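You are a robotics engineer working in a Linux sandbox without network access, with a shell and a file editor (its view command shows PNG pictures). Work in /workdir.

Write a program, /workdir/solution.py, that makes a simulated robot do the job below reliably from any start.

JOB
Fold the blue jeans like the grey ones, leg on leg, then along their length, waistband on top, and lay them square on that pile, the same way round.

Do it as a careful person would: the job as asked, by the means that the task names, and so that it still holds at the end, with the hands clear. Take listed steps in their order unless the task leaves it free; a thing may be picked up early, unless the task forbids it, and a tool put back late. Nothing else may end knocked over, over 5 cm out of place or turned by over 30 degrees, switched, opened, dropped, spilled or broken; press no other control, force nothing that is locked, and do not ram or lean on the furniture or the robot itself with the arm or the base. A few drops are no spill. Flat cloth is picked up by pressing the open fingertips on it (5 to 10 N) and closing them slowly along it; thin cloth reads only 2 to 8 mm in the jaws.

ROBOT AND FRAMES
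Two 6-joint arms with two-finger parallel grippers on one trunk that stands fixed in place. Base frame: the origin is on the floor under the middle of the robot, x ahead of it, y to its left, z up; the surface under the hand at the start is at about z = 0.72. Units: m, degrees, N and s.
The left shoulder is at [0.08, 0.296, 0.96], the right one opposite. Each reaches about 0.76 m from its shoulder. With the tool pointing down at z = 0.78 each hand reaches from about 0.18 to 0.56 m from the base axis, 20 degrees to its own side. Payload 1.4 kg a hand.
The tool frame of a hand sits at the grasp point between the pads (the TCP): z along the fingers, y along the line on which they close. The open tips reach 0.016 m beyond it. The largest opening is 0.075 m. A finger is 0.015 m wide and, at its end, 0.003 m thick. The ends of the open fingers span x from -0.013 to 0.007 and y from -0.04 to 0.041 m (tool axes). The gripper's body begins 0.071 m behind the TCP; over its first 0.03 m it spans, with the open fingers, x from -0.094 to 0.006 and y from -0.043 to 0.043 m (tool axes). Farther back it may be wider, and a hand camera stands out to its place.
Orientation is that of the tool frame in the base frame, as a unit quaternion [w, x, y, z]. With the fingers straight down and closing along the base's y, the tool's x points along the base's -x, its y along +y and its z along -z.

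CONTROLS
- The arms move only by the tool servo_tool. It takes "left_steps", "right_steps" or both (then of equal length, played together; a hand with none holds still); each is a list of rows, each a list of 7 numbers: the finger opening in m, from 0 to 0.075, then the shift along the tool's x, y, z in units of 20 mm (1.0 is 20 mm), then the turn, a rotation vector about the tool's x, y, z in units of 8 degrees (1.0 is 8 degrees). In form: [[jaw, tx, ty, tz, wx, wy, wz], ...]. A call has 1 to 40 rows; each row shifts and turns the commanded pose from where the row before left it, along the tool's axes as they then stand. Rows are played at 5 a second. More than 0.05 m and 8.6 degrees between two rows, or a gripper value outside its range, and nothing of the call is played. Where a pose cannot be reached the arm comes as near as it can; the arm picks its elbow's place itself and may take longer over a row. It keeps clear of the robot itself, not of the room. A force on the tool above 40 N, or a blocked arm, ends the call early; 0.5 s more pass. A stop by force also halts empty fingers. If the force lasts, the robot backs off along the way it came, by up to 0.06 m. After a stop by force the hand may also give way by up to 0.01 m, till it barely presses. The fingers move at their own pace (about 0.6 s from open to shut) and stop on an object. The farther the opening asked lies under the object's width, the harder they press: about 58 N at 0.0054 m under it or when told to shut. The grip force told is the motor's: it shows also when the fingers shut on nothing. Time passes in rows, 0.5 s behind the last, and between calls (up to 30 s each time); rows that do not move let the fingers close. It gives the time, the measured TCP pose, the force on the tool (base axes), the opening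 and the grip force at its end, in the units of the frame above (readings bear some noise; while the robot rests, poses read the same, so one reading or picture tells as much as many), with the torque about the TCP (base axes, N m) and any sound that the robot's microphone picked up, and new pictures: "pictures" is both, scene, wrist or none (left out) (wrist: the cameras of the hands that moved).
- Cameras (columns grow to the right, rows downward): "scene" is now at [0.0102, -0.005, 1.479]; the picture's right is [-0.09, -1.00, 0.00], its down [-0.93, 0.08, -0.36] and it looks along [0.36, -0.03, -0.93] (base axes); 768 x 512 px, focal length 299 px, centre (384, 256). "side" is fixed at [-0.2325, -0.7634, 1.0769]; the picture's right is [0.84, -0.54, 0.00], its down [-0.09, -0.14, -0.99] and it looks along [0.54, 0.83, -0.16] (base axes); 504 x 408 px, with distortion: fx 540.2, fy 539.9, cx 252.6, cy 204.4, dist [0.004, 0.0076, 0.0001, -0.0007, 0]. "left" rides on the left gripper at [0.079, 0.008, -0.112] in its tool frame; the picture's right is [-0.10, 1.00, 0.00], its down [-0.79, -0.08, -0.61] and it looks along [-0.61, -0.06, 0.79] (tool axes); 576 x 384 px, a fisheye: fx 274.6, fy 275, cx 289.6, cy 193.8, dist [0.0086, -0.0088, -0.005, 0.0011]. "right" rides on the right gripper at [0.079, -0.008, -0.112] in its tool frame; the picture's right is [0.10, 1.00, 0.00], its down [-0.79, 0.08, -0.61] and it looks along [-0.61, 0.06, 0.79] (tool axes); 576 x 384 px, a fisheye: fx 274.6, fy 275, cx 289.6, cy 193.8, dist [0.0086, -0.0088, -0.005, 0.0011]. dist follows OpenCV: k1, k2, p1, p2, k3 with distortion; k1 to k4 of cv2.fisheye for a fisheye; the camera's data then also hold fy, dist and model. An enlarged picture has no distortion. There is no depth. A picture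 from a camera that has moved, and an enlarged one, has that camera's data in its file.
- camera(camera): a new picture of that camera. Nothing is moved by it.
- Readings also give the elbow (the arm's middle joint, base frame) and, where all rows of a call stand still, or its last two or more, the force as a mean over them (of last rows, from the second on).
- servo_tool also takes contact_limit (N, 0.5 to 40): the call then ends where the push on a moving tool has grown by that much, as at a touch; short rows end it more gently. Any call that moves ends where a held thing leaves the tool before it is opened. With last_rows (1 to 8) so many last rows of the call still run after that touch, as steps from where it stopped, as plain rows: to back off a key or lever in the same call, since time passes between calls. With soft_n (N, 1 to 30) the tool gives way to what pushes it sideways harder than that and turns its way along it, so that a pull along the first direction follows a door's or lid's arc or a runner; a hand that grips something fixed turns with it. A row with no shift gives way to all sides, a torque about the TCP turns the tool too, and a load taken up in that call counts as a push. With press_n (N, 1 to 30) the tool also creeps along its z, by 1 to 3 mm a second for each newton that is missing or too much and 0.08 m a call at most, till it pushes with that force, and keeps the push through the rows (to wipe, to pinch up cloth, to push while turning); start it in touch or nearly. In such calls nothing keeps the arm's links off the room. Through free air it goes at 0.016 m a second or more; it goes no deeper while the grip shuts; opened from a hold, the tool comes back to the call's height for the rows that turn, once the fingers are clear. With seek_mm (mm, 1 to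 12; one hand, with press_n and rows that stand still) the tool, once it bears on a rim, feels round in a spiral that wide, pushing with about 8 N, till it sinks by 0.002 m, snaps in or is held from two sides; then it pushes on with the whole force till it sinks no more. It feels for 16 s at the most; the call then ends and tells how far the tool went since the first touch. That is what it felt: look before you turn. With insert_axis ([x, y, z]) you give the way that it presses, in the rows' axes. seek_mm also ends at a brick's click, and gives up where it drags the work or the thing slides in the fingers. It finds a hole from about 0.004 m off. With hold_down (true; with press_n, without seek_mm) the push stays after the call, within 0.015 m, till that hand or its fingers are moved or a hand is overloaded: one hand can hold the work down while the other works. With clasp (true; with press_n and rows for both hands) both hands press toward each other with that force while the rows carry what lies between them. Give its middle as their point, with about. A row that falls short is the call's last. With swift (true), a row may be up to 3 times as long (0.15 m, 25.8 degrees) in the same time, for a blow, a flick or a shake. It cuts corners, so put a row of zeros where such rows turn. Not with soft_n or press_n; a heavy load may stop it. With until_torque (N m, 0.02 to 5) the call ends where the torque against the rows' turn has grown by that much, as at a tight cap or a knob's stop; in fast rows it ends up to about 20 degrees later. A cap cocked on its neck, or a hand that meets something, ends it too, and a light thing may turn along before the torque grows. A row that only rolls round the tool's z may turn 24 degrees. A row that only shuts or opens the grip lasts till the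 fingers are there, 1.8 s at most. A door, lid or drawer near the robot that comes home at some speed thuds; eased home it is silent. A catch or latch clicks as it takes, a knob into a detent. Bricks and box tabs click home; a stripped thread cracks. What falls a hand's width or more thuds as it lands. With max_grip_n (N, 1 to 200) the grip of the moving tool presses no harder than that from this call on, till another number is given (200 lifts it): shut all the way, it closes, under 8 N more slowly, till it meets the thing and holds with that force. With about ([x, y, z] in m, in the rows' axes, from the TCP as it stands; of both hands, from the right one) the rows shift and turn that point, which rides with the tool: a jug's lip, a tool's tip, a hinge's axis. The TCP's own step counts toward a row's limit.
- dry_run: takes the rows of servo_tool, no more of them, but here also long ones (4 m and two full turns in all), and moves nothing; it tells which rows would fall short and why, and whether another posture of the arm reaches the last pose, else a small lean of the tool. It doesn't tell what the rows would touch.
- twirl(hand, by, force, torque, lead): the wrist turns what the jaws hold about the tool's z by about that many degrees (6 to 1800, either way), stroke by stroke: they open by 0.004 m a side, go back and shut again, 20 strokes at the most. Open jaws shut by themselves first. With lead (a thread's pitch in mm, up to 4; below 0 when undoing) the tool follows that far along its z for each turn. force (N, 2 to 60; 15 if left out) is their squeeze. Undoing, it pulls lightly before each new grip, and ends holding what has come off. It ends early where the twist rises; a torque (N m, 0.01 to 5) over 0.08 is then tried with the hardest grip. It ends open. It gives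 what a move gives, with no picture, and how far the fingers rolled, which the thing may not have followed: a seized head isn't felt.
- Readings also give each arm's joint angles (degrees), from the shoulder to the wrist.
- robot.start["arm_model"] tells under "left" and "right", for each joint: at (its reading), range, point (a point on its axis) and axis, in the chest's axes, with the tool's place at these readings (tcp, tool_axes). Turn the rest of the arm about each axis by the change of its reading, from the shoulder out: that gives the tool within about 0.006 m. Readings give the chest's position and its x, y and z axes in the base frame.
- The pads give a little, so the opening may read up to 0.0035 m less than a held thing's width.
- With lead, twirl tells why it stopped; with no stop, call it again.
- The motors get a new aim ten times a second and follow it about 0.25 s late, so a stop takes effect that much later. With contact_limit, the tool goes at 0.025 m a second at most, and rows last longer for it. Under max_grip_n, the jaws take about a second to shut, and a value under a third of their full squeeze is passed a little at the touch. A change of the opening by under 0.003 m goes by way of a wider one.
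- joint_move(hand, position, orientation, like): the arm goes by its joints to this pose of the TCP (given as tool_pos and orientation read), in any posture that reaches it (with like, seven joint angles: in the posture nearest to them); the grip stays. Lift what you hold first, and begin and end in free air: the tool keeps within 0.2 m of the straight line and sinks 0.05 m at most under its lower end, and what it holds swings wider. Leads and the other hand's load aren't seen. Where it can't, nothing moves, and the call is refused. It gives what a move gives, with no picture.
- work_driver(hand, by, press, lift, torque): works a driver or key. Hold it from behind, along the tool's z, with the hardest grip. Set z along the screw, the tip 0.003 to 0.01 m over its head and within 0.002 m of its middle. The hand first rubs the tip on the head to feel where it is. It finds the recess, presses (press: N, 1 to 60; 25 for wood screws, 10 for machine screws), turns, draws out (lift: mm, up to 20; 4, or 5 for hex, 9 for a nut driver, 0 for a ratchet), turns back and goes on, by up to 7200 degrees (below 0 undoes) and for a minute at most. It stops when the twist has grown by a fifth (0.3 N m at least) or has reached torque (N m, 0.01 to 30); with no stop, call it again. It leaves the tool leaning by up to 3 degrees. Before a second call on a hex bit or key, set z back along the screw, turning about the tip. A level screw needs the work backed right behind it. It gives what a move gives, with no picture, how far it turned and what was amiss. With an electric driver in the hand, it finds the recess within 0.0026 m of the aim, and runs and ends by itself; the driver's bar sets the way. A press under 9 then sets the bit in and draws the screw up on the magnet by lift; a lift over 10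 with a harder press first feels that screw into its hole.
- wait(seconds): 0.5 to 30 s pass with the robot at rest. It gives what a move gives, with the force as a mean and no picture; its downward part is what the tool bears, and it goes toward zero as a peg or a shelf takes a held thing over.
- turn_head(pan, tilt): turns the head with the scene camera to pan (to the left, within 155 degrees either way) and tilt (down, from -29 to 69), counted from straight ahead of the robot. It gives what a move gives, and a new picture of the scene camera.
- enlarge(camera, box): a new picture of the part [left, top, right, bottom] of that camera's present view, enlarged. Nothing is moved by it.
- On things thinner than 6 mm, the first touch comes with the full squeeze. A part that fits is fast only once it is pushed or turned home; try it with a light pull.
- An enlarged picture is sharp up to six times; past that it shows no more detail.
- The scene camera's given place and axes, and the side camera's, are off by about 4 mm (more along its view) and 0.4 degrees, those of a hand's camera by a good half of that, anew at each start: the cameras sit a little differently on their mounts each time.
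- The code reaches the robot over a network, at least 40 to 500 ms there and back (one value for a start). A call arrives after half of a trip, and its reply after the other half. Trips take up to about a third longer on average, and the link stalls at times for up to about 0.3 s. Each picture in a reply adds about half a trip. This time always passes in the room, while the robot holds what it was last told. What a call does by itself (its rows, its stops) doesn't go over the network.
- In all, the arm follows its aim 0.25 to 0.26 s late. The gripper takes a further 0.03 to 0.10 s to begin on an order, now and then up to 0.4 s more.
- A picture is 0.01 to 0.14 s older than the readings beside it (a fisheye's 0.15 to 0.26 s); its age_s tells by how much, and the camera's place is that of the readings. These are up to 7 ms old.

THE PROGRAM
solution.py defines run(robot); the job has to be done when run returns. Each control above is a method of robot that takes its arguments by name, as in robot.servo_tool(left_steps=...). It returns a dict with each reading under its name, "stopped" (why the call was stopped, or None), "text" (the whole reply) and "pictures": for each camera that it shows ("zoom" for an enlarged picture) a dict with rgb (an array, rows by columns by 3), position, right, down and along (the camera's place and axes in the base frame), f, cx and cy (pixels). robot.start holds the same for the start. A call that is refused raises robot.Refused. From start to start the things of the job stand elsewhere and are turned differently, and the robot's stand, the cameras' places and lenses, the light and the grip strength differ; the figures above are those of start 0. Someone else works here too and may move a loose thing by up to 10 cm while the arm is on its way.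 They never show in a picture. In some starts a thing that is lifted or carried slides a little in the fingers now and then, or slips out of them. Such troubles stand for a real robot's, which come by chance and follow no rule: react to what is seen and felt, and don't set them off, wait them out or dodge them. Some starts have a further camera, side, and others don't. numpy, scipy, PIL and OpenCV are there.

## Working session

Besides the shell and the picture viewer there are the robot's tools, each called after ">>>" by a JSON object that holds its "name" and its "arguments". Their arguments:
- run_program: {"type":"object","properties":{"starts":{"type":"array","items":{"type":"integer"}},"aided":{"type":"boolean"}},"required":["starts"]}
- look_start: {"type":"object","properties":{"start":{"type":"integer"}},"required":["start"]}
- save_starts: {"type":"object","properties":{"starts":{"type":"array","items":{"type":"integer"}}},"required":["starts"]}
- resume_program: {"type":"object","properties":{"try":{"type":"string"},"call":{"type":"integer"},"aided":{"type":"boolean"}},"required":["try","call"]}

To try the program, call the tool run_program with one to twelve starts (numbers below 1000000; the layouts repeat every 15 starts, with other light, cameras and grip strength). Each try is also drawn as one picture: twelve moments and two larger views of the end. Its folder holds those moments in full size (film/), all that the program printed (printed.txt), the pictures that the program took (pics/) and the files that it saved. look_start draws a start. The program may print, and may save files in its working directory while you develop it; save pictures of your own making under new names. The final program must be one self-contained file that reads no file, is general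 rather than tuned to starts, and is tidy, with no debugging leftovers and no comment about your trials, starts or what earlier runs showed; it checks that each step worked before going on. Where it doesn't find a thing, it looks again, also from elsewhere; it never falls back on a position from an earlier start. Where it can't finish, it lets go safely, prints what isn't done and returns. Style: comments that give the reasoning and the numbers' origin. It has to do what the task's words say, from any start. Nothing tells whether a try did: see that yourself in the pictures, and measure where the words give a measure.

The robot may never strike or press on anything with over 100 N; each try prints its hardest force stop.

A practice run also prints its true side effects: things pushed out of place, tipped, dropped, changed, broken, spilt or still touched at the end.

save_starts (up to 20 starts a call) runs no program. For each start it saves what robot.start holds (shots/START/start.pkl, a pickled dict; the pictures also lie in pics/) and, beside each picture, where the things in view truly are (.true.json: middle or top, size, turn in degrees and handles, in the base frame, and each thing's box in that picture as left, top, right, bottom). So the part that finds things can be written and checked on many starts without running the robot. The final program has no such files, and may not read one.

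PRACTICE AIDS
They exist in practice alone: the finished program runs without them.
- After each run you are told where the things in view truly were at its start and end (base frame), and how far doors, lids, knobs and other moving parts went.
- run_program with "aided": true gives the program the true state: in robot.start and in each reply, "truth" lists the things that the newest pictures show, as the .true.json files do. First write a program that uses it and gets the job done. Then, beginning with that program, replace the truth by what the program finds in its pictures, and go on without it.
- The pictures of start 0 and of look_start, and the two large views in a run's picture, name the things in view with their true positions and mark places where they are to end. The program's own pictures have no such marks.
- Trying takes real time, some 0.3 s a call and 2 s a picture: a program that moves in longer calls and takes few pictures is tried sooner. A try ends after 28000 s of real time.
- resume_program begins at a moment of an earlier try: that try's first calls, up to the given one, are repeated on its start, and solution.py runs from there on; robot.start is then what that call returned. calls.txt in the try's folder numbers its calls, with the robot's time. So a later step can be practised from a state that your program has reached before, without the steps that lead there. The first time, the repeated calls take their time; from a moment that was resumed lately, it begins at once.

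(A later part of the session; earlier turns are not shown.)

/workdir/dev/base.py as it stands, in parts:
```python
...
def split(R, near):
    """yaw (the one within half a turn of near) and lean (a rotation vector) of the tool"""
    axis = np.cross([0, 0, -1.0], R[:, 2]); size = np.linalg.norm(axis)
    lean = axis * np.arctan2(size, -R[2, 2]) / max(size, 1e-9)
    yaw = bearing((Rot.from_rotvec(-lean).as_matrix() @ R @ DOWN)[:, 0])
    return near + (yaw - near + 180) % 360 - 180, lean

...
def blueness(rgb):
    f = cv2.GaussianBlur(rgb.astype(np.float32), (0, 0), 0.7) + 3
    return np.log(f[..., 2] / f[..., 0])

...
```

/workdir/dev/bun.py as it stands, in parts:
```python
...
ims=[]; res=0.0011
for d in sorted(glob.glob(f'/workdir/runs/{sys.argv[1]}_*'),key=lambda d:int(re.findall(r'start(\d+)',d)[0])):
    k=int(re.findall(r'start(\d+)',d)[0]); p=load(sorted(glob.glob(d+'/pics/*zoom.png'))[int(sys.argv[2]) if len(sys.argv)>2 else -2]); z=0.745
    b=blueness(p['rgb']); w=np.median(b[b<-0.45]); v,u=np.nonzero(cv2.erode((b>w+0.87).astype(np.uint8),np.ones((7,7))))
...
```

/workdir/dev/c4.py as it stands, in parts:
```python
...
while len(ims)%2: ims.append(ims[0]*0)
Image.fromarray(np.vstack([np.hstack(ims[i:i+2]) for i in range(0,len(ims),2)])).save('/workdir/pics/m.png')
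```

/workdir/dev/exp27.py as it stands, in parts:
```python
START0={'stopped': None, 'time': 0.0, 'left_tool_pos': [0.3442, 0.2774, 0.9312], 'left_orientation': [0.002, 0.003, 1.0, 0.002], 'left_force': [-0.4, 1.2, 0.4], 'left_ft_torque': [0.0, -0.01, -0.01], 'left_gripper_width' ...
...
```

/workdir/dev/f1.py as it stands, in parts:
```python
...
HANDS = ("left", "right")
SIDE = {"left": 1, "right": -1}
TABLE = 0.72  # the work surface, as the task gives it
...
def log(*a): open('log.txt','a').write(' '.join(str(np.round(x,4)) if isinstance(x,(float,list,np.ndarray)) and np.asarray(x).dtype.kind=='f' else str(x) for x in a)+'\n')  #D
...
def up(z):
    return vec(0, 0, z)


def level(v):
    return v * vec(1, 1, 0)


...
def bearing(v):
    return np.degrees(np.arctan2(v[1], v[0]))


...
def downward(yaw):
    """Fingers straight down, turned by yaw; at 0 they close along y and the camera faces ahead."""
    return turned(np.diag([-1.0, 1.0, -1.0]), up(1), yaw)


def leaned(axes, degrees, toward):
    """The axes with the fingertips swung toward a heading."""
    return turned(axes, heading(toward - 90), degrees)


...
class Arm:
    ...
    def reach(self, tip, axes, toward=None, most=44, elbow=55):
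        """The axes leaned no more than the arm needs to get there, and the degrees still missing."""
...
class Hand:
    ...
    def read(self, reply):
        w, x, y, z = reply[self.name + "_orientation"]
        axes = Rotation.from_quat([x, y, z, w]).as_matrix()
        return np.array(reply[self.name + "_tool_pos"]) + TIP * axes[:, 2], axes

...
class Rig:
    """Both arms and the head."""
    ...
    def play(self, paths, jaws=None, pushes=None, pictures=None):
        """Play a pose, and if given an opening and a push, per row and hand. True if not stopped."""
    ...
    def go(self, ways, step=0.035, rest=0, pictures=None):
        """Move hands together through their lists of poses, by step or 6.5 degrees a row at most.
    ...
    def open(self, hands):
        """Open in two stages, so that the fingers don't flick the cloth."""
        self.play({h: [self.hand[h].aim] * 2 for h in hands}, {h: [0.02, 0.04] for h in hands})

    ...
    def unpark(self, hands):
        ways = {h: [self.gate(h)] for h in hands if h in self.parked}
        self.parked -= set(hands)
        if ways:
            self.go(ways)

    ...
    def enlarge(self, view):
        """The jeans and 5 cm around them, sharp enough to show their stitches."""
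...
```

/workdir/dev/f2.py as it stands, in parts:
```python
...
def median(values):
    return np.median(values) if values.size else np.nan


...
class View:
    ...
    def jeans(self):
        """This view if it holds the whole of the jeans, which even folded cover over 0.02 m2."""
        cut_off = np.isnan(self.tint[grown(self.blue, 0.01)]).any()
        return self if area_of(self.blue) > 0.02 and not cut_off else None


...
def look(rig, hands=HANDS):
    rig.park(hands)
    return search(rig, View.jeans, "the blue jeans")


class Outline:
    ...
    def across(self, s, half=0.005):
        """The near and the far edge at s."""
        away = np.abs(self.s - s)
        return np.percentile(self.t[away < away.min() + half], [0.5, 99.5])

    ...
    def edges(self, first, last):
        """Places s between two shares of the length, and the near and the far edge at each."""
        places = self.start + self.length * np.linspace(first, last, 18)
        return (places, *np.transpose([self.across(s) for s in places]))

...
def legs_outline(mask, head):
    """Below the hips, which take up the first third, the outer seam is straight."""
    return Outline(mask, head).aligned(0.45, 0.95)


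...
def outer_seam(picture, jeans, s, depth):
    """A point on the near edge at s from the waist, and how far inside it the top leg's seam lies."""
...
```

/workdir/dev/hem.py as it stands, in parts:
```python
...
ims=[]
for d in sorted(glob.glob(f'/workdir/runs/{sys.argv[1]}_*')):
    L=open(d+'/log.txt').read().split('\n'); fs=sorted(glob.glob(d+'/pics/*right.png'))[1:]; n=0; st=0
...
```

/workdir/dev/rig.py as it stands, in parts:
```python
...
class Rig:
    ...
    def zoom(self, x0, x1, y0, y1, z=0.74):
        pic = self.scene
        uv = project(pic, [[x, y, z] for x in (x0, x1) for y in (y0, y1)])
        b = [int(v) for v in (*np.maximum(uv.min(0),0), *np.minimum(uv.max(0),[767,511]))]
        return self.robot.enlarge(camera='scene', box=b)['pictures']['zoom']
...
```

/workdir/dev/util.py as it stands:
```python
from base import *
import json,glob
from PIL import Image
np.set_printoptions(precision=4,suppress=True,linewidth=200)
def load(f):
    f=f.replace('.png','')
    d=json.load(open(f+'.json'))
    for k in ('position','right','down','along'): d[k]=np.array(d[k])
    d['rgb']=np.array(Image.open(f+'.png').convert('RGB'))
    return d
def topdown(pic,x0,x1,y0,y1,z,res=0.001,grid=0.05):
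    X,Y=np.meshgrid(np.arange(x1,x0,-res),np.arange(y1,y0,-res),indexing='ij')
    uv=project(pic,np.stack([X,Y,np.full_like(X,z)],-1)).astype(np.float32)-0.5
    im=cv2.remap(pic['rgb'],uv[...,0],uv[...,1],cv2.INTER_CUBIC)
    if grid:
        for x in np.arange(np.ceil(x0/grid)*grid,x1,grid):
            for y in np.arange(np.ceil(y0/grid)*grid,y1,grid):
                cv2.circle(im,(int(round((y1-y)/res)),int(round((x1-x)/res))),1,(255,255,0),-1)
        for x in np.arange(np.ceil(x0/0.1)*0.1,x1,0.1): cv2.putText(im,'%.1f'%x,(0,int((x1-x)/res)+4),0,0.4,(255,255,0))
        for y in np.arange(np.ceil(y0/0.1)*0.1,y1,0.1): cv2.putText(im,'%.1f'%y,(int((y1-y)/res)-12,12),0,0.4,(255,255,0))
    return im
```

```bash
cd /workdir/dev; cat > strip.py <<'E'
# strip.py run [idx]: the zoom of each start after the leg fold
from util import *
import sys,re
ims=[]; res=0.0012
for d in sorted(glob.glob(f'/workdir/runs/{sys.argv[1]}_*'),key=lambda d:int(re.findall(r'start(\d+)',d)[0])):
    k=int(re.findall(r'start(\d+)',d)[0]); p=load(sorted(glob.glob(d+'/pics/*zoom.png'))[int(sys.argv[2]) if len(sys.argv)>2 else 0]); z=0.73
    b=blueness(p['rgb']); w=np.median(b[b<-0.45]); v,u=np.nonzero(cv2.erode((b>w+0.87).astype(np.uint8),np.ones((7,7))))
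    r=p['along']+np.outer((u-p['cx'])/p['f'],p['right'])+np.outer((v-p['cy'])/p['f'],p['down'])
    q=p['position']+r*((z-p['position'][2])/r[:,2:]); c=np.percentile(q,[0.5,99.5],axis=0).mean(0)
    a=topdown(p,c[0]-0.14,c[0]+0.14,c[1]-0.39,c[1]+0.39,z,res,grid=0)[:230,:648]
    a=np.clip(a*(125/np.median(a[a>0])),0,255).astype(np.uint8)
    cv2.putText(a,'%d x%.2f'%(k,np.percentile(q[:,0],0.5)),(470,22),0,0.7,(255,255,255),2); ims.append(np.pad(a,((0,2),(0,2),(0,0))))
while len(ims)%2: ims.append(ims[0]*0)
Image.fromarray(np.vstack([np.hstack(ims[i:i+2]) for i in range(0,len(ims),2)])).save('/workdir/pics/m.png')
E
python3 strip.py 037; grep -h "^  off" ../runs/037_*/log.txt
```

```text
  off [0.0062 0.0075 0.    ] [ 0.0011 -0.0102 -0.    ] drift 0.0096 -0.002
  off [-0.0034 -0.0168 -0.    ] [ 0.0066 -0.006   0.    ] drift 0.0161 -0.002
  off [-0.0005 -0.0092  0.    ] [ 0.0075 -0.0065  0.    ] drift 0.0079 -0.002
  off [0.0224 0.0138 0.    ] [0.0234 0.0052 0.    ] drift 0.0115 -0.0018
  off [ 0.003  -0.0207  0.    ] [ 0.0022  0.005  -0.    ] drift 0.022 -0.002
  off [ 0.0184 -0.0136  0.    ] [ 0.0155  0.0023 -0.    ] drift 0.0139 -0.002
  off [0.0096 0.0066 0.    ] [0.0249 0.0081 0.    ] drift 0.004 -0.002
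  off [ 0.0088  0.0069 -0.    ] [ 0.0157 -0.0033  0.    ] drift 0.0141 -0.0019
  off [-0.0042 -0.0146  0.    ] [ 0.0041 -0.012  -0.    ] drift 0.0248 -0.0022
  off [ 0.008   0.0006 -0.    ] [ 0.0084  0.008  -0.    ] drift 0.0202 -0.0016
  off [ 0.0139  0.0188 -0.    ] [0.0226 0.0106 0.    ] drift 0.0056 -0.0008
  off [ 0.002   0.0197 -0.    ] [ 0.0161  0.0112 -0.    ] drift 0.0075 -0.002
```

View /workdir/pics/m.png

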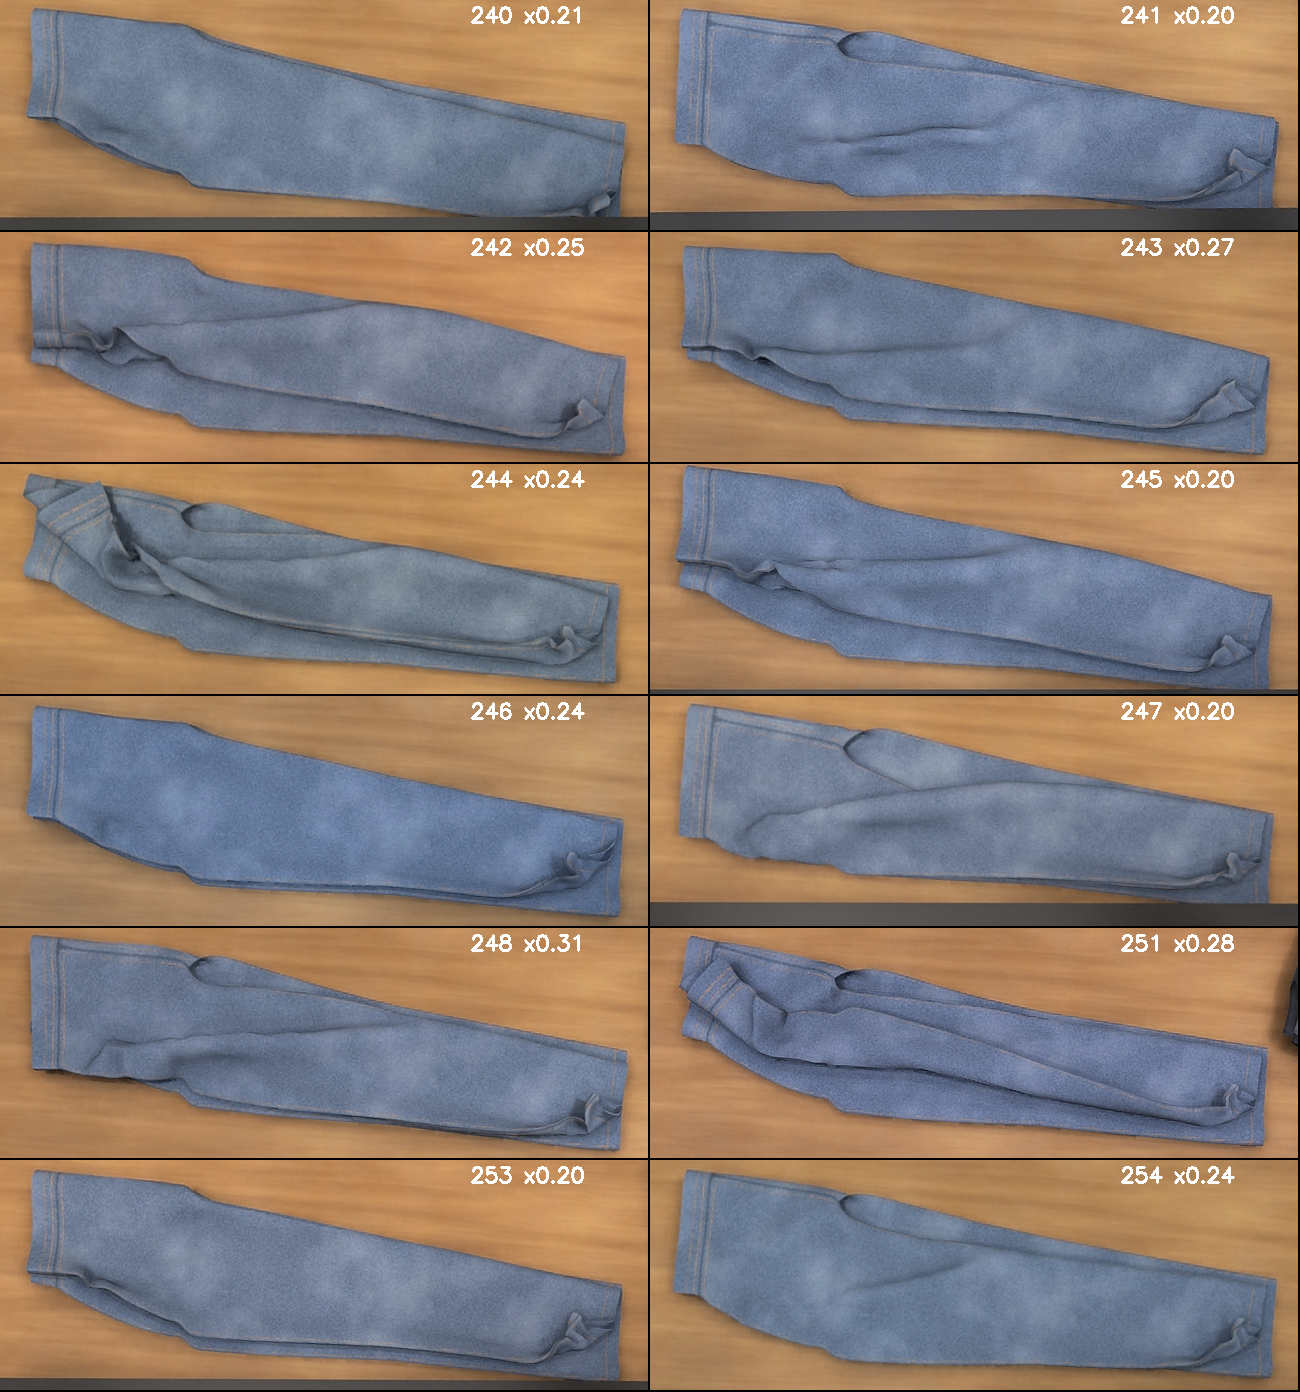

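```bash
cd /workdir/dev; cat > seq.py <<'E'
# seq.py run start.. : the zooms of the strip stage
from util import *
import sys,re
ims=[]; res=0.0012
for k in sys.argv[2:]:
  d=glob.glob(f'/workdir/runs/{sys.argv[1]}_start{k}')[0]
  for f in sorted(glob.glob(d+'/pics/*zoom.png')):
    p=load(f); z=0.73
    b=blueness(p['rgb']); w=np.median(b[b<-0.45]); v,u=np.nonzero(cv2.erode((b>w+0.87).astype(np.uint8),np.ones((7,7))))
    r=p['along']+np.outer((u-p['cx'])/p['f'],p['right'])+np.outer((v-p['cy'])/p['f'],p['down'])
    q=p['position']+r*((z-p['position'][2])/r[:,2:]); c=np.percentile(q,[0.5,99.5],axis=0)
    if np.ptp(c[:,1])<0.6: continue
    c=c.mean(0)
    a=topdown(p,c[0]-0.14,c[0]+0.14,c[1]-0.39,c[1]+0.39,z,res,grid=0)[:230,:648]
    a=np.clip(a*(125/np.median(a[a>0])),0,255).astype(np.uint8)
    cv2.putText(a,'%s %s'%(k,f[-12:-9]),(470,22),0,0.7,(255,255,255),2); ims.append(np.pad(a,((0,2),(0,2),(0,0))))
while len(ims)%2: ims.append(ims[0]*0)
Image.fromarray(np.vstack([np.hstack(ims[i:i+2]) for i in range(0,len(ims),2)])).save('/workdir/pics/m.png')
E
python3 seq.py 037 244 251 242; ls ../runs | cut -c1-3 | uniq -c | tr '\n' ' '
```

```text
      1 002       1 003       1 004       1 005       3 006       1 007       1 008       2 009       6 011       6 012      12 013       6 014       1 015      12 016      12 017      12 018       1 019      12 020       1 021      12 022      12 023      12 024      12 025      12 026      12 027      12 028      12 029      12 030      12 031      12 032       1 033      12 034      12 035      12 036      12 037 
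```

View /workdir/pics/m.png

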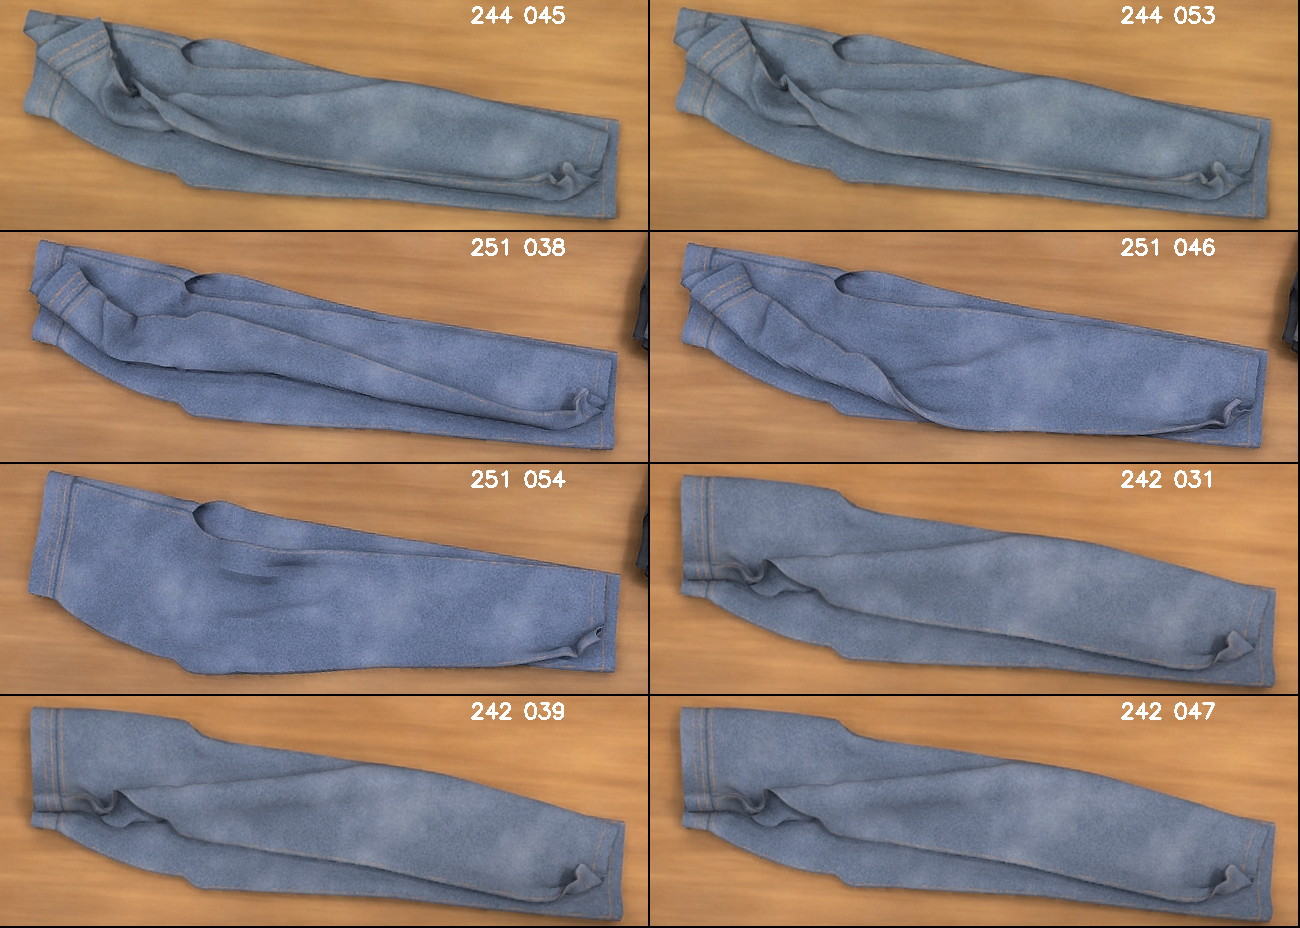

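```bash
cd /workdir/dev; ls -lt *.py | head -50; for r in 026 027 028 029 030 031 032 034 035 036; do d=$(ls -d ../runs/${r}_* | head -1); echo "== $r $(wc -l < $d/solution.py)"; grep -n -i -E "variant|option|spread|MODE|press.*open" $d/solution.py | head -6 | cut -c1-170; done
```

```text
-rw-r--r-- 1 agent agent  1026 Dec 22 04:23 seq.py
-rw-r--r-- 1 agent agent  1112 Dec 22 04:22 strip.py
-rw-r--r-- 1 agent agent   556 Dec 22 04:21 c5.py
-rw-r--r-- 1 agent agent   360 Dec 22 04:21 c4.py
-rw-r--r-- 1 agent agent   643 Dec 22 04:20 c3.py
-rw-r--r-- 1 agent agent  1023 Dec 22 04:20 c2.py
-rw-r--r-- 1 agent agent   802 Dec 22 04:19 c1.py
-rw-r--r-- 1 agent agent   737 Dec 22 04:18 hem.py
-rw-r--r-- 1 agent agent  1087 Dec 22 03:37 bun.py
-rw-r--r-- 1 agent agent 62578 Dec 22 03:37 final.py
-rw-r--r-- 1 agent agent 13983 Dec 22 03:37 f2.py
-rw-r--r-- 1 agent agent  1675 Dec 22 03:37 tfinal.py
-rw-r--r-- 1 agent agent  1235 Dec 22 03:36 regress.py
-rw-r--r-- 1 agent agent  1044 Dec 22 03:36 fake2.py
-rw-r--r-- 1 agent agent 13592 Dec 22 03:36 f4.py
-rw-r--r-- 1 agent agent 18590 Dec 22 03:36 f3.py
-rw-r--r-- 1 agent agent 16413 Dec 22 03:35 f1.py
-rw-r--r-- 1 agent agent   514 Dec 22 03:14 tseam3.py
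-rw-r--r-- 1 agent agent  1467 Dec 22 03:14 exp30.py
-rw-r--r-- 1 agent agent 23627 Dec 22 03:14 job.py
-rw-r--r-- 1 agent agent  8625 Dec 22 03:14 see.py
-rw-r--r-- 1 agent agent  7760 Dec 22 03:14 see_035.py
-rw-r--r-- 1 agent agent 23965 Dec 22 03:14 job_035.py
-rw-r--r-- 1 agent agent  1549 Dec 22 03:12 tseam2.py
-rw-r--r-- 1 agent agent  1395 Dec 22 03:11 tseam.py
-rw-r--r-- 1 agent agent  2353 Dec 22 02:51 exp29.py
-rw-r--r-- 1 agent agent  2748 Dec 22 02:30 fake.py
-rw-r--r-- 1 agent agent  2317 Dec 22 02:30 exp28.py
-rw-r--r-- 1 agent agent  7602 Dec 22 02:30 see_032.py
-rw-r--r-- 1 agent agent 23150 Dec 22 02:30 job_032.py
-rw-r--r-- 1 agent agent  1585 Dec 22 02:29 tear2.py
-rw-r--r-- 1 agent agent   828 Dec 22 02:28 tfold.py
-rw-r--r-- 1 agent agent   673 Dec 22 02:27 steps.py
-rw-r--r-- 1 agent agent  4102 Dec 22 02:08 exp27.py
-rw-r--r-- 1 agent agent  1903 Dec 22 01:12 exp26.py
-rw-r--r-- 1 agent agent  1208 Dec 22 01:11 tlay.py
-rw-r--r-- 1 agent agent   995 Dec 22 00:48 exp25.py
-rw-r--r-- 1 agent agent  1081 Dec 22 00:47 tcorner.py
-rw-r--r-- 1 agent agent 20485 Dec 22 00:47 job_030.py
-rw-r--r-- 1 agent agent  3946 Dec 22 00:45 tilt.py
-rw-r--r-- 1 agent agent   637 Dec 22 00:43 wp.py
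-rw-r--r-- 1 agent agent   688 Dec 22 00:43 wc.py
-rw-r--r-- 1 agent agent  1114 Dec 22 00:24 exp24.py
-rw-r--r-- 1 agent agent  1181 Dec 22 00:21 tband.py
-rw-r--r-- 1 agent agent  1133 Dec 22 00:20 tear.py
-rw-r--r-- 1 agent agent   454 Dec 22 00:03 key.py
-rw-r--r-- 1 agent agent   968 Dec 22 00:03 exp23.py
-rw-r--r-- 1 agent agent  1335 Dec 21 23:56 stages.py
-rw-r--r-- 1 agent agent   686 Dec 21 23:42 exp22.py
-rw-r--r-- 1 agent agent 18882 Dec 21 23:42 job_027.py
== 026 519
24:        m = start["arm_model"][hand]
67:    if pic.get("model") == "fisheye":
92:np.set_printoptions(precision=4, suppress=True, linewidth=200)
431:def spread(g, spots, way):
== 027 631
33:        m = start["arm_model"][hand]
82:    if pic.get("model") == "fisheye":
107:np.set_printoptions(precision=4, suppress=True, linewidth=200)
475:def spread(g, spots, way):
626:            spread(g,spots,-sh.T)
== 028 633
33:        m = start["arm_model"][hand]
82:    if pic.get("model") == "fisheye":
107:np.set_printoptions(precision=4, suppress=True, linewidth=200)
482:def spread(g, spots, way):
== 029 656
33:        m = start["arm_model"][hand]
82:    if pic.get("model") == "fisheye":
107:np.set_printoptions(precision=4, suppress=True, linewidth=200)
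503:def spread(g, spots, way):
== 030 699
33:        m = start["arm_model"][hand]
82:    if pic.get("model") == "fisheye":
107:np.set_printoptions(precision=4, suppress=True, linewidth=200)
542:def spread(g, spots, way):
== 031 720
33:        m = start["arm_model"][hand]
82:    if pic.get("model") == "fisheye":
107:np.set_printoptions(precision=4, suppress=True, linewidth=200)
564:def spread(g, spots, way):
707:    k=int(round(robot.start['pictures']['scene']['f']*10))%3; log('variant',k)
== 032 764
33:        m = start["arm_model"][hand]
82:    if pic.get("model") == "fisheye":
107:np.set_printoptions(precision=4, suppress=True, linewidth=200)
576:def spread(g, spots, way):
740:    k=int(round(robot.start['pictures']['scene']['f']*10))%2; log('variant',k)
== 034 773
33:        m = start["arm_model"][hand]
82:    if pic.get("model") == "fisheye":
107:np.set_printoptions(precision=4, suppress=True, linewidth=200)
579:def spread(g, spots, way):
748:    v=look(g,False,'flat'); k=layout(robot.camera(camera='scene')); k=int(k in (1,10,7,9,11,8)); log('variant',k)
== 035 779
33:        m = start["arm_model"][hand]
82:    if pic.get("model") == "fisheye":
107:np.set_printoptions(precision=4, suppress=True, linewidth=200)
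585:def spread(g, spots, way):
754:    v=look(g,False,'flat'); k=layout(robot.camera(camera='scene')); k=int(k in (1,10,7,9,11,8)); log('variant',k)
== 036 777
33:        m = start["arm_model"][hand]
82:    if pic.get("model") == "fisheye":
107:np.set_printoptions(precision=4, suppress=True, linewidth=200)
591:def spread(g, spots, way):
604:    g.play(paths, jaws, {h: [up(-f * V['sforce']) for f in push] for h in spots}, pictures='wrist', tag='spread')
765:    v=look(g,False,'flat'); k=layout(robot.camera(camera='scene')); k=int(k in (1,10,7,9,11,8)); log('variant',k)
```

```bash
cd /workdir/dev; for e in 20 21 22 23 24 25 26 27; do echo "=== exp$e"; head -c 1500 exp$e.py 2>/dev/null; done; grep -n "^V\b\|^V=\|^V =" -A3 job.py | cut -c1-400; grep -n "press\|rel" job.py | cut -c1-200 | head -20
```

```text
=== exp20
KEY={299.4:0,389.9:1,339.0:3,286.1:4,315.2:5,391.1:6,321.4:7,393.7:8,315.8:9,352.1:10,369.4:11,383.8:12,311.7:13,368.5:14}
def run(robot):
    import warnings; warnings.simplefilter('ignore')
    g=Rig(robot)
    k=KEY.get(round(robot.start['pictures']['scene']['f'],1),2)
    V.update(K=12,sl=0.08,sr=0.036,jaw=0.05,inset=0.010,least=0.0028,dl=0.06,dr=0.05,adv=0.02,z=0.015,YL=45,YR=45,lm=20,pl=0.005,pr=-0.025,pull=0.013,hr=1)
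    V.update({0:{},1:dict(pr=-0.04),10:dict(pr=-0.012),3:dict(z=0.025),4:dict(YL=70,YR=80,lm=30),5:dict(YL=0,YR=0,lm=0),7:dict(pr=-0.04,pull=0.02),8:dict(),9:dict(jaw=0.04,sr=0.03),11:dict(sl=0.065),13:dict(hr=0.8),14:dict(pr=-0.055,z=0.02)}.get(k,{}))
    robot.turn_head(pan=-5,tilt=60)
    v=look(g,False,'flat'); sh=flat_shape(v.blue)
    try:
        log('legs'); fold_legs(g,sh)
    except Again as e: log('GAVE UP',e); let_go(g)
    look(g,tag='end')
=== exp21
KEY={299.4:0,389.9:1,339.0:3,286.1:4,315.2:5,391.1:6,321.4:7,393.7:8,315.8:9,352.1:10,369.4:11,383.8:12,311.7:13,368.5:14}
def run(robot):
    import warnings; warnings.simplefilter('ignore')
    g=Rig(robot)
    k=KEY.get(round(robot.start['pictures']['scene']['f'],1),2)
    V.update(K=12,sl=0.08,sr=0.036,jaw=0.05,inset=0.010,ez=0.006,least=0.0028,dl=0.06,dr=0.05,adv=0.018,z=0.02,YL=45,YR=45,lm=20,pl=0.005,pr=-0.04,pull=0.013,hr=0.85,
             fm=0.018,sroll=12,sforce=3,dh=0.035,zh=0.012,oh=0.03,nh=0.03,rh=12,sq=2.5,
             dw=0.05,jw=0.07,rw=13,back=0.028,tw=-0.015,lw=-5,cant=0,short=8,ob=0.14,ow=0.04,nw=0.02,tc=0.008,dc=0.058,rc=20,comb=0.0,fo=0.015)
    V.update({0:dict(comb=0.04),3:dict(comb=0.04),5:dict(comb=0.04,rw=18),7:dict(comb=0.04,lw=10),9:dict(ob=0.25),10:dict(tw=0),11:dict(comb=0.04),13:dict(tc=0,lw=10),14:dict(cant=10),1:dict(ob=0)}.get(k,{}))
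    robot.turn_head(pan=-5,tilt=60)
    v=look(g,False,'flat'); sh=flat_shape(v.blue); pile=Pile(v); log('pile',pile.centre,pile.head,pile.length,pile.ends)
    try:
        log('legs'); fold_legs(g,sh)
        for i in range(3):
            v=look(g,tag='legs'); sh=strip_shape(v.blue,sh.head)
            log('strip',round(sh.length,3),round(sh.area,4),round(sh.head,1),[np.ptp(sh.across(sh.s0+s)) for s in (0.03,0.1,0.2,0.3,0.45,0.68)])
            spots=flap_of(v.zoom,sh)
            if not spots or i==2: break
            spread(g,spots,-sh.T)
        fold_length(g,sh,pile)
        v=look(g,tag='waist'); sh=str=== exp22
def run(robot):
    import warnings; warnings.simplefilter('ignore')
    g=Rig(robot)
    robot.turn_head(pan=-5,tilt=60); g.park()
    k=layout(robot.camera(camera='scene')); log('layout',k)
    V.update(K=12,sl=0.08,sr=0.036,jaw=0.05,inset=0.010,ez=0.006,least=0.0028,dl=0.06,dr=0.05,adv=0.018,z=0.02,YL=45,YR=45,lm=20,pl=0.005,pr=-0.04,pull=0.013,hr=0.85,
             zt=0.02,th=60,p2=0.008,rb=0.1,rz=0.10)
    V.update([dict(),dict(pr=-0.02,pull=0.025,zt=0.035,hr=1,p2=0.013),dict(pr=-0.06,th=75,rz=0.11)][k%3])
    v=look(g,False,'flat'); sh=flat_shape(v.blue)
    try:
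        log('legs'); fold_legs(g,sh)
    except Again as e: log('GAVE UP',e); let_go(g)
    look(g,tag='end')
=== exp23
def run(robot):
    import warnings; warnings.simplefilter('ignore')
    g=Rig(robot)
    robot.turn_head(pan=-5,tilt=60); g.park()
    k=layout(robot.camera(camera='scene')); log('layout',k)
    V.update(K=12,sl=0.08,sr=0.036,jaw=0.05,inset=0.010,ez=0.006,least=0.0028,dl=0.06,dr=0.05,adv=0.018,z=0.02,YL=45,YR=45,lm=20,pl=0.005,pr=-0.04,pull=0.013,hr=0.85,
             al=-0.04,ar=-0.11,ah=0.07,ap=-0.005,bl=0.12,br=0.62,bd=0.03,bro=13,bb=0.02,bh=1)
    V.update({0:dict(sl=0.19,pr=-0.02),3:dict(sl=0.19),6:dict(sl=0.135,pr=-0.02),9:dict(sl=0.135),
              1:dict(two=1),4:dict(two=1,bl=0.16),7:dict(two=1,al=-0.02,ar=-0.09),10:dict(two=1,ah=0.10),
              2:dict(two=1,bro=18),5:dict(two=1,bl=0.09,bd=0.025),11:dict(two=1,bl=0.2,br=0.55),14:dict(two=1,ah=0.045)}.get(k,dict(two=1)))
    v=look(g,False,'flat'); sh=flat_shape(v.blue)
    try:
        log('legs'); fold_legs(g,sh)
    except Again as e: log('GAVE UP',e); let_go(g)
    look(g,tag='end')
=== exp24
def run(robot):
    import warnings; warnings.simplefilter('ignore')
    g=Rig(robot)
    robot.turn_head(pan=-5,tilt=60); g.park()
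    k=layout(robot.camera(camera='scene')); log('layout',k)
    V.update(K=12,sl=0.19,sr=0.036,jaw=0.05,inset=0.010,ez=0.004,least=0.0028,dl=0.06,dr=0.05,adv=0.018,z=0.02,YL=45,YR=45,lm=20,pl=0.005,pr=-0.02,pull=0.013,hr=0.85,
             cd=0.03,ci=0.018,cz=0.012,cj=0.06,cr=13,cf=3.5,cs=2,cb=0.015,ch=1)
    V.update({1:dict(YL=0),2:dict(sl=0.22),3:dict(cd=0.04,cj=0.07),4:dict(YR=80),5:dict(YR=0),6:dict(sl=0.17),7:dict(pr=-0.01,YL=0,YR=0,lm=0),
              8:dict(cr=20),9:dict(sl=0.25),10:dict(cr=0),11:dict(YL=-30,ci=0.0)}.get(k,{}))
    v=look(g,False,'flat'); flat=sh=flat_shape(v.blue)
    try:
        log('legs'); fold_legs(g,sh)
        for i in range(3):
            v=look(g,tag='legs'); sh=strip_shape(v.blue,sh.head)
            ear=find_ear(v.zoom,sh)
            if not ear or i==2: break
            t=sh.across(sh.s0+0.03)[0]
            turn_corner(g,sh,ear,sh.at(sh.along(t+0.02)[0],t))
    except Again as e: log('GAVE UP',e); let_go(g); look(g,tag='end')
=== exp25
def run(robot):
    import warnings; warnings.simplefilter('ignore')
    g=Rig(robot)
    robot.turn_head(pan=-5,tilt=60); g.park()
    k=int(round(robot.start['pictures']['scene']['f']*10))%3; log('variant',k)
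    V.update(K=6,sl=0.19,sr=0.036,jaw=0.05,inset=0.016,least=0.0028,dl=0.06,dr=0.05,adv=0.018,z=0.02,YL=35,YR=45,lm=20,pl=0.005,pr=-0.02,pull=0.013,hr=0.85,fmax=45,frate=30,
             cd=0.03,ci=0.016,cz=0.007,cj=0.06,cr=13,cf=3.5,cs=2,cb=0.015,ch=1,co=0.6)
    V.update({1:dict(YL=10,YR=20,lm=10),2:dict(fmax=55,frate=60)}.get(k,{}))
    v=look(g,False,'flat'); flat=sh=flat_shape(v.blue)
    try:
        log('legs'); fold_legs(g,sh)
        for i in range(3):
            v=look(g,tag='legs'); sh=strip_shape(v.blue,sh.head)
            ear=find_ear(v.zoom,sh)
            if not ear or i==1: break
            t=sh.across(sh.s0+0.03)[0]
            turn_corner(g,sh,v.zoom,ear,sh.at(sh.along(t+0.02)[0],t))
    except Again as e: log('GAVE UP',e); let_go(g); look(g,tag='end')
=== exp26
def run(robot):
    import warnings; warnings.simplefilter('ignore')
    g=Rig(robot)
    k=int(round(robot.start['pictures']['scene']['f']*10))%2; log('variant',k)
    V.update(K=6,sl=0.19,sr=0.036,jaw=0.05,inset=0.016,puff=0.006,least=0.0028,dl=0.055,dr=0.04,adv=0.018,z=0.02,YL=30,YR=40,lm=20,pl=0.005,pr=-0.02,pull=0.013,hr=0.85,fmax=45,frate=30,
             cd=0.03,ci=0.018,cz=0.007,cj=0.06,cr=13,cf=3.5,cs=2,cb=0.015,ch=1,co=0.6,
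             fm=0.018,sroll=12,sforce=3,dh=0.035,zh=0.012,oh=0.03,nh=0.03,rh=12,sq=2.5,most=0.0078,
             dw=0.05,jw=0.07,rw=13,back=0.028,tw=-0.005,lw=-5,cant=0,short=15,ob=0.14,ow=0.04,nw=0.02,tc=0.008,dc=0.058,rc=20,comb=0.02,fo=0.02,cw=4,mo=0.02,ms=8)
    V.update({1:dict(sl=0.17,dw=0.044,back=0.024)}.get(k,{}))
    robot.turn_head(pan=-5,tilt=60)
    v=look(g,False,'flat'); sh=flat_shape(v.blue); pile=Pile(v); log('pile',pile.centre,pile.head,pile.length,pile.ends)
    try:
        log('legs'); fold_legs(g,sh)
        for i in range(4):
            v=look(g,tag='legs'); sh=strip_shape(v.blue,sh.head)
            log('strip',round(sh.length,3),round(sh.area,4),round(sh.head,1),[np.ptp(sh.across(sh.s0+s)) for s in (0.03,0.1,0.2,0.3,0.45,0.68)])
            ear=find_ear(v.zoom,sh)
            if not ear: break
            if i==3: raise Again('ear')
            t=sh.across(sh.s0+0.03)[0]
            try: turn_corner(g,sh,v.zoom,ear,sh.at(sh.along(t+0.02)[0],t))
            except Again as e: log('AGAIN',e); g.still(['left'],[0.02,0.05,0.=== exp27

START0={'stopped': None, 'time': 0.0, 'left_tool_pos': [0.3442, 0.2774, 0.9312], 'left_orientation': [0.002, 0.003, 1.0, 0.002], 'left_force': [-0.4, 1.2, 0.4], 'left_ft_torque': [0.0, -0.01, -0.01], 'left_gripper_width': 0.0751, 'left_grip_force': 0.0, 'left_joint angles': [4.1, 13.1, 0.0, 100.9, 65.7, 90.2, 3.8], 'left_elbow': [0.1385, 0.2939, 1.217], 'right_tool_pos': [0.2694, -0.0283, 0.9323], 'right_orientation': [0.001, -0.009, 1.0, -0.002], 'right_force': [0.7, -0.8, 0.8], 'right_ft_torque': [-0.03, 0.03, -0.02], 'right_gripper_width': 0.075, 'right_grip_force': 0.1, 'right_joint angles': [47.1, 22.7, 0.0, 88.1, 69.3, 90.2, 46.1], 'right_elbow': [0.1426, -0.2097, 1.2047], 'chest position': [0.0002, 0.0, 0.9599],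 'chest axes': [[1.0, 0.0, 0.0], [0.0, 1.0, 0.0], [0.0, 0.0, 1.0]], 'head pan, tilt': [-15.9, 67.6], 'arm_model': {'left': {'at': [4.11, 13.15, 0.0, 100.93, 65.7, 90.25, 3.79], 'range': [[-148.0, 173.0], [-88.0, 118.0], [0.0, 0.0], [2.0, 175.0], [-88.0, 88.0], [2.0, 178.0], [-118.0, 118.0]], 'point': [[0.06, 0.3, -0.0409], [0.0799, 0.2985, 0.0], [0.0799, 0.2985, 0.0], [0.1398, 0.2942, 0.2571], [0.3874, 0.2764, 0.2119], [0.427, 0.2736, 0.138], [0.3878, 0.2766, 0.1026]], 'axis': [[0.0, 0.0, -1.0], [0.0717, 0.9974, 0.0], [0.0, 0.0, 0.0], [0.0717, 0.9974, 0.0], [0.0717, 0.9974, 0.0], [0.9974, -0.0717, 0.0037], [-0.004, -0.004, 1.0]], 'slides': [False, False, False, False, False, False, False], 'tcp': [0.3443, 0.2773, -0.0286], 'tool_axes': [[-1.0, 0.0057, -0.004], 4:V = {}
5-class Again(Exception): pass
6-def turned(R, axis, deg): return Rot.from_rotvec(np.asarray(axis, float) * np.radians(deg)).as_matrix() @ R
7-def tilt(R, lean, toward): return turned(R, heading(toward - 90), lean)
115:def release(g, goals, ahead, gap, nudge, rise=0.003):
166:    release(g, goal, -sh.T, 0.04, 0)
199:    release(g, {'left': way[-1]}, -sh.T, 0.03, 0.02)
245:    release(g, {'right': way[-1]}, -sh.S, V['oh'], V['nh'])
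306:    release(g, {'left': goal}, legs.S, V['ow'], V['nw'])
```

```bash
cd /workdir/dev; for r in 034 035 036; do for d in ../runs/${r}_*; do echo -n "$r ${d##*start} z$(ls $d/pics/*zoom.png | wc -l) "; grep -E "variant|seam" $d/log.txt | cut -c1-60 | head -4 | tr '\n' ';'; echo; done; done; python3 strip.py 036
```

```text
034 195 z1 variant 0;
034 196 z3 variant 1;
034 197 z2 variant 0;
034 198 z2 variant 0;
034 200 z2 variant 0;
034 201 z2 variant 0;
034 202 z3 variant 1;
034 203 z2 variant 0;
034 204 z2 variant 1;
034 205 z2 variant 1;
034 206 z2 variant 1;
034 209 z2 variant 0;
035 210 z2 variant 0;
035 211 z2 variant 1;
035 212 z3 variant 0;
035 213 z2 variant 0;
035 215 z2 variant 0;
035 216 z2 variant 0;
035 217 z2 variant 1;
035 218 z2 variant 0;
035 219 z2 variant 1;
035 220 z2 variant 1;
035 221 z2 variant 1;
035 224 z2 variant 0;
036 225 z1 variant 0;  seam 0.07: 6 mm, 5;  seam 0.16: 7 mm, 49;  seam 0.27: 15 mm, 77;
036 226 z1 variant 1;  seam 0.07: 10 mm, 14;  seam 0.16: 25 mm, 64;  seam 0.27: 25 mm, 76;
036 227 z1 variant 0;  seam 0.07: 22 mm, 56;  seam 0.16: 28 mm, 53;  seam 0.27: 20 mm, 65;
036 228 z2 variant 0;  seam 0.07: 45 mm, 44;  seam 0.16: 45 mm, 64;  seam 0.27: 41 mm, 73;
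036 229 z2 variant 0;  seam 0.07: 56 mm, 46;  seam 0.16: 99 mm, 60;  seam 0.27: 120 mm, 74;
036 230 z1 variant 0;  seam 0.07: 22 mm, 72;  seam 0.16: 18 mm, 72;  seam 0.27: 19 mm, 82;
036 232 z2 variant 1;  seam 0.07: 21 mm, 14;  seam 0.16: 97 mm, 84;  seam 0.27: 120 mm, 82;
036 233 z2 variant 0;  seam 0.07: 89 mm, 77;  seam 0.16: 114 mm, 43;  seam 0.27: 131 mm, 64;
036 234 z1 variant 1;  seam 0.07: 106 mm, 1;  seam 0.16: 108 mm, 1;  seam 0.27: 5 mm, 19;
036 235 z2 variant 1;  seam 0.07: 78 mm, 57;  seam 0.16: 110 mm, 75;  seam 0.27: 122 mm, 79;
036 236 z1 variant 1;  seam 0.07: 14 mm, 39;  seam 0.16: 33 mm, 68;  seam 0.27: 32 mm, 92;
036 239 z2 variant 0;  seam 0.07: 61 mm, 43;  seam 0.16: 91 mm, 76;  seam 0.27: 105 mm, 76;
```

View /workdir/pics/m.png

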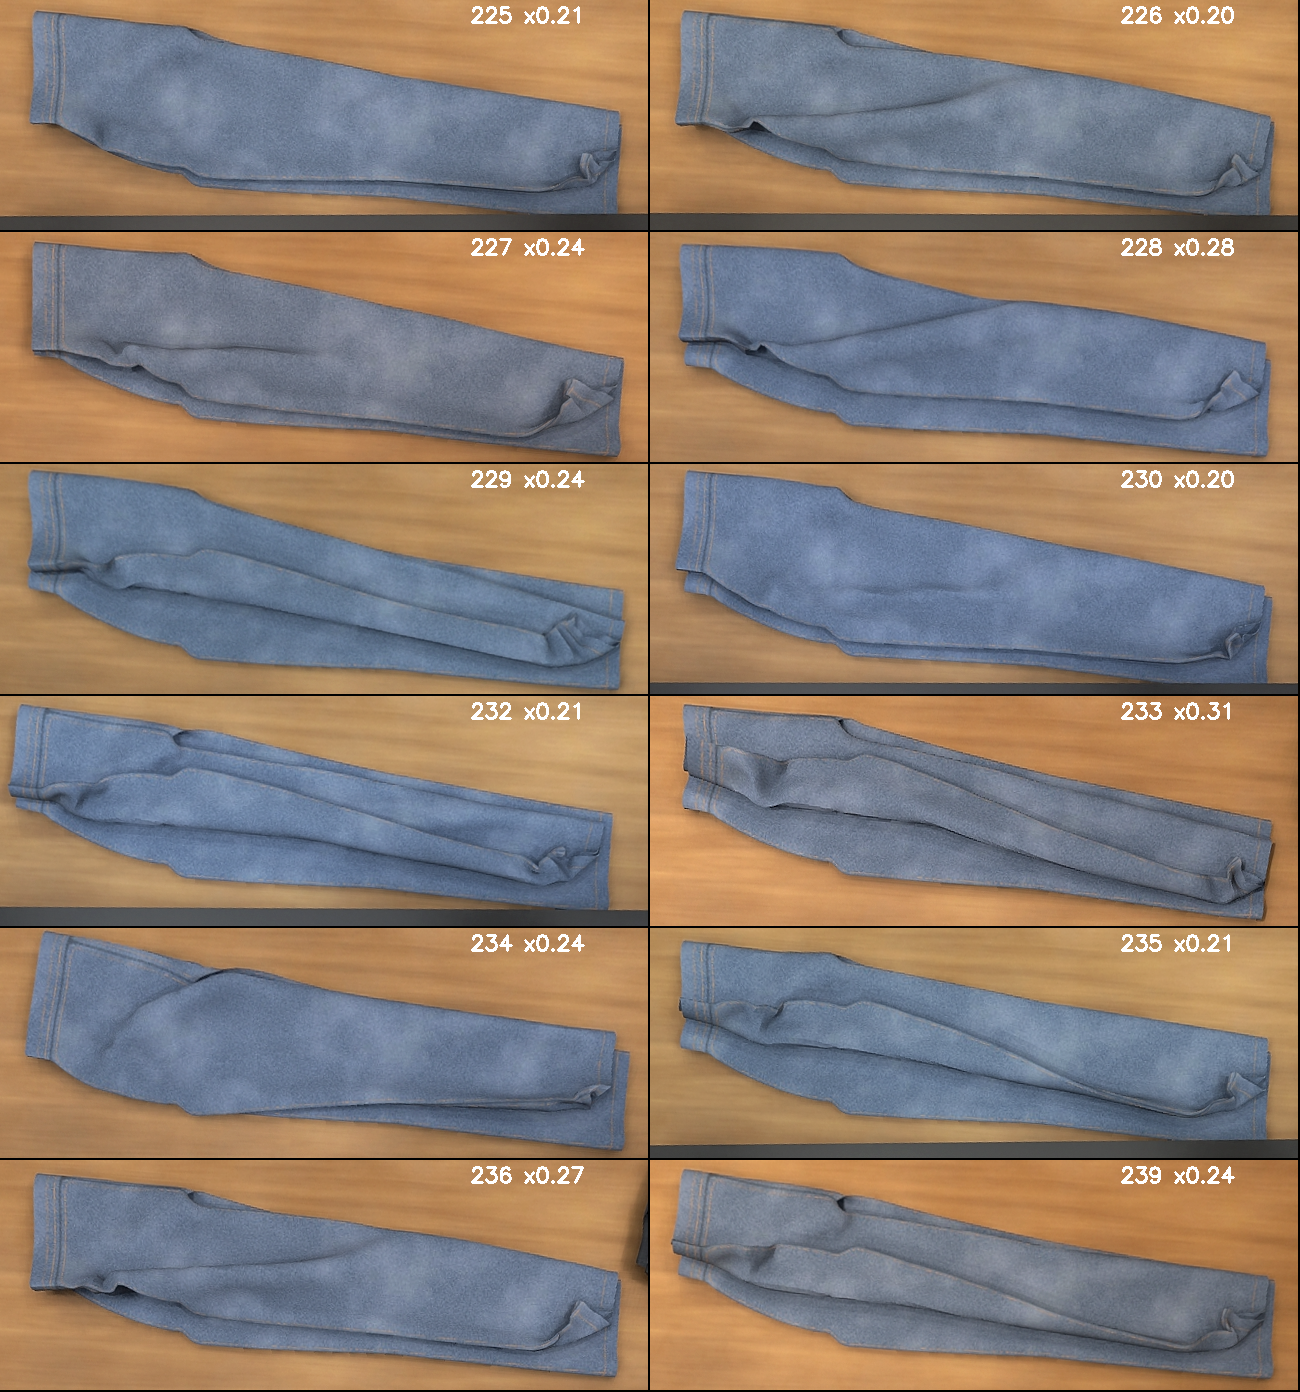

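```bash
cd /workdir/dev; mkdir -p bak; cp f1.py f2.py f3.py f4.py bak/; for k in 242 244 245 251; do echo $k $(grep -m1 -B2 enlarge ../runs/037_start$k/calls.txt | tr '\n' ';'); done
python3 - <<'E'
import re
s=open('exp27.py').read()
l=[x for x in s.split('\n') if x.startswith('START0')][0]
exec(l); open('model.txt','w').write('MODEL='+repr(START0['arm_model'])+'\n')
E
cat > x1.py <<'E'

def draw_out(rig, edges, way, push=3, back=0.02):
    paths = {}
    count = 6
    for h, (edge, inside) in edges.items():
        start = level(edge - way * (inside + back)) + up(TABLE + 0.005)
        axes = leaned(downward(bearing(-way)), 10, bearing(-way))
        axes = rig.arm[h].reach(start + way * inside, axes, -90 * SIDE[h])[0]
        heights = [0.025, 0.012, 0.004, 0, 0] + [0] * (count + 1) + [0.01, 0.03, 0.05]
        shares = [0] * 5 + list(np.arange(1, count + 1) / count) + [1] * 4
        paths[h] = [(start + way * inside * share + up(z), axes) for z, share in zip(heights, shares)]
        rig.hand[h].jaw = 0.03
    rig.unpark(edges)
    rig.go({h: [(path[0][0] + up(0.02), path[0][1])] for h, path in paths.items()})
    rig.play(paths, pushes={h: [0, 0, 0, push / 2] + [push] * (count + 2) + [0] * 3 for h in edges})

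def run(robot):
    robot.start['arm_model']=MODEL
    rig=Rig(robot); rig.parked=set(HANDS)
    head=-94
    for i in range(3):
        view=look(rig); jeans=legs_outline(view.blue,head); z=rig.enlarge(view)
        log('strip', jeans.length, jeans.area, jeans.head, [np.ptp(jeans.across(jeans.start+s)) for s in (0.03,0.1,0.2,0.3,0.45,0.68)])
        e={}
        for h,s,depth,at in (("left", 0.27, 0.14, 0.2),("right", 0.53, 0.11, 0.55)):
            edge,inside=outer_seam(z,jeans,s,depth)
            if inside>0.022: e[h]=(jeans.at(jeans.start+at,jeans.across(jeans.start+at)[0]),inside)
        if not e or i==2: break
        draw_out(rig,e,-jeans.T)
E
cat f1.py f2.py f3.py f4.py model.txt x1.py > ../solution.py
```

```text
242 23 47.4 s servo_tool;24 47.5 s camera;25 47.6 s enlarge;
244 33 69.4 s servo_tool;34 69.5 s camera;35 69.8 s enlarge;
245 26 63.5 s servo_tool;27 63.9 s camera;28 64.5 s enlarge;
251 28 57.6 s servo_tool;29 57.6 s camera;30 57.8 s enlarge;
```

>>> {"name": "resume_program", "arguments": {"try": "037_start242", "call": 23, "aided": true}}

```text
start 242: the program crashed; ended at 74 s after 15 calls; force stops 0; side effects: none; picture: runs/038_start242/film.png
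truly, at the start (base frame, m): blue jeans middle [0.452, -0.154, 0.724]
truly, at the end (base frame, m): blue jeans middle [0.345, -0.143, 0.728]; folded grey jeans middle [0.398, -0.686, 0.76], turned -96.0 degrees; folded grey jeans middle [0.406, -0.686, 0.733], turned -98.0 degrees
Traceback (most recent call last):
  File "solution.py", line 1230, in run
    view=look(rig); jeans=legs_outline(view.blue,head); z=rig.enlarge(view)
  File "solution.py", line 447, in look
    rig.park(hands)
    ~~~~~~~~^^^^^^^
  File "solution.py", line 329, in park
    raise Stuck("the arms can't get out of the camera's way")
<run_path>.Stuck: the arms can't get out of the camera's way
```

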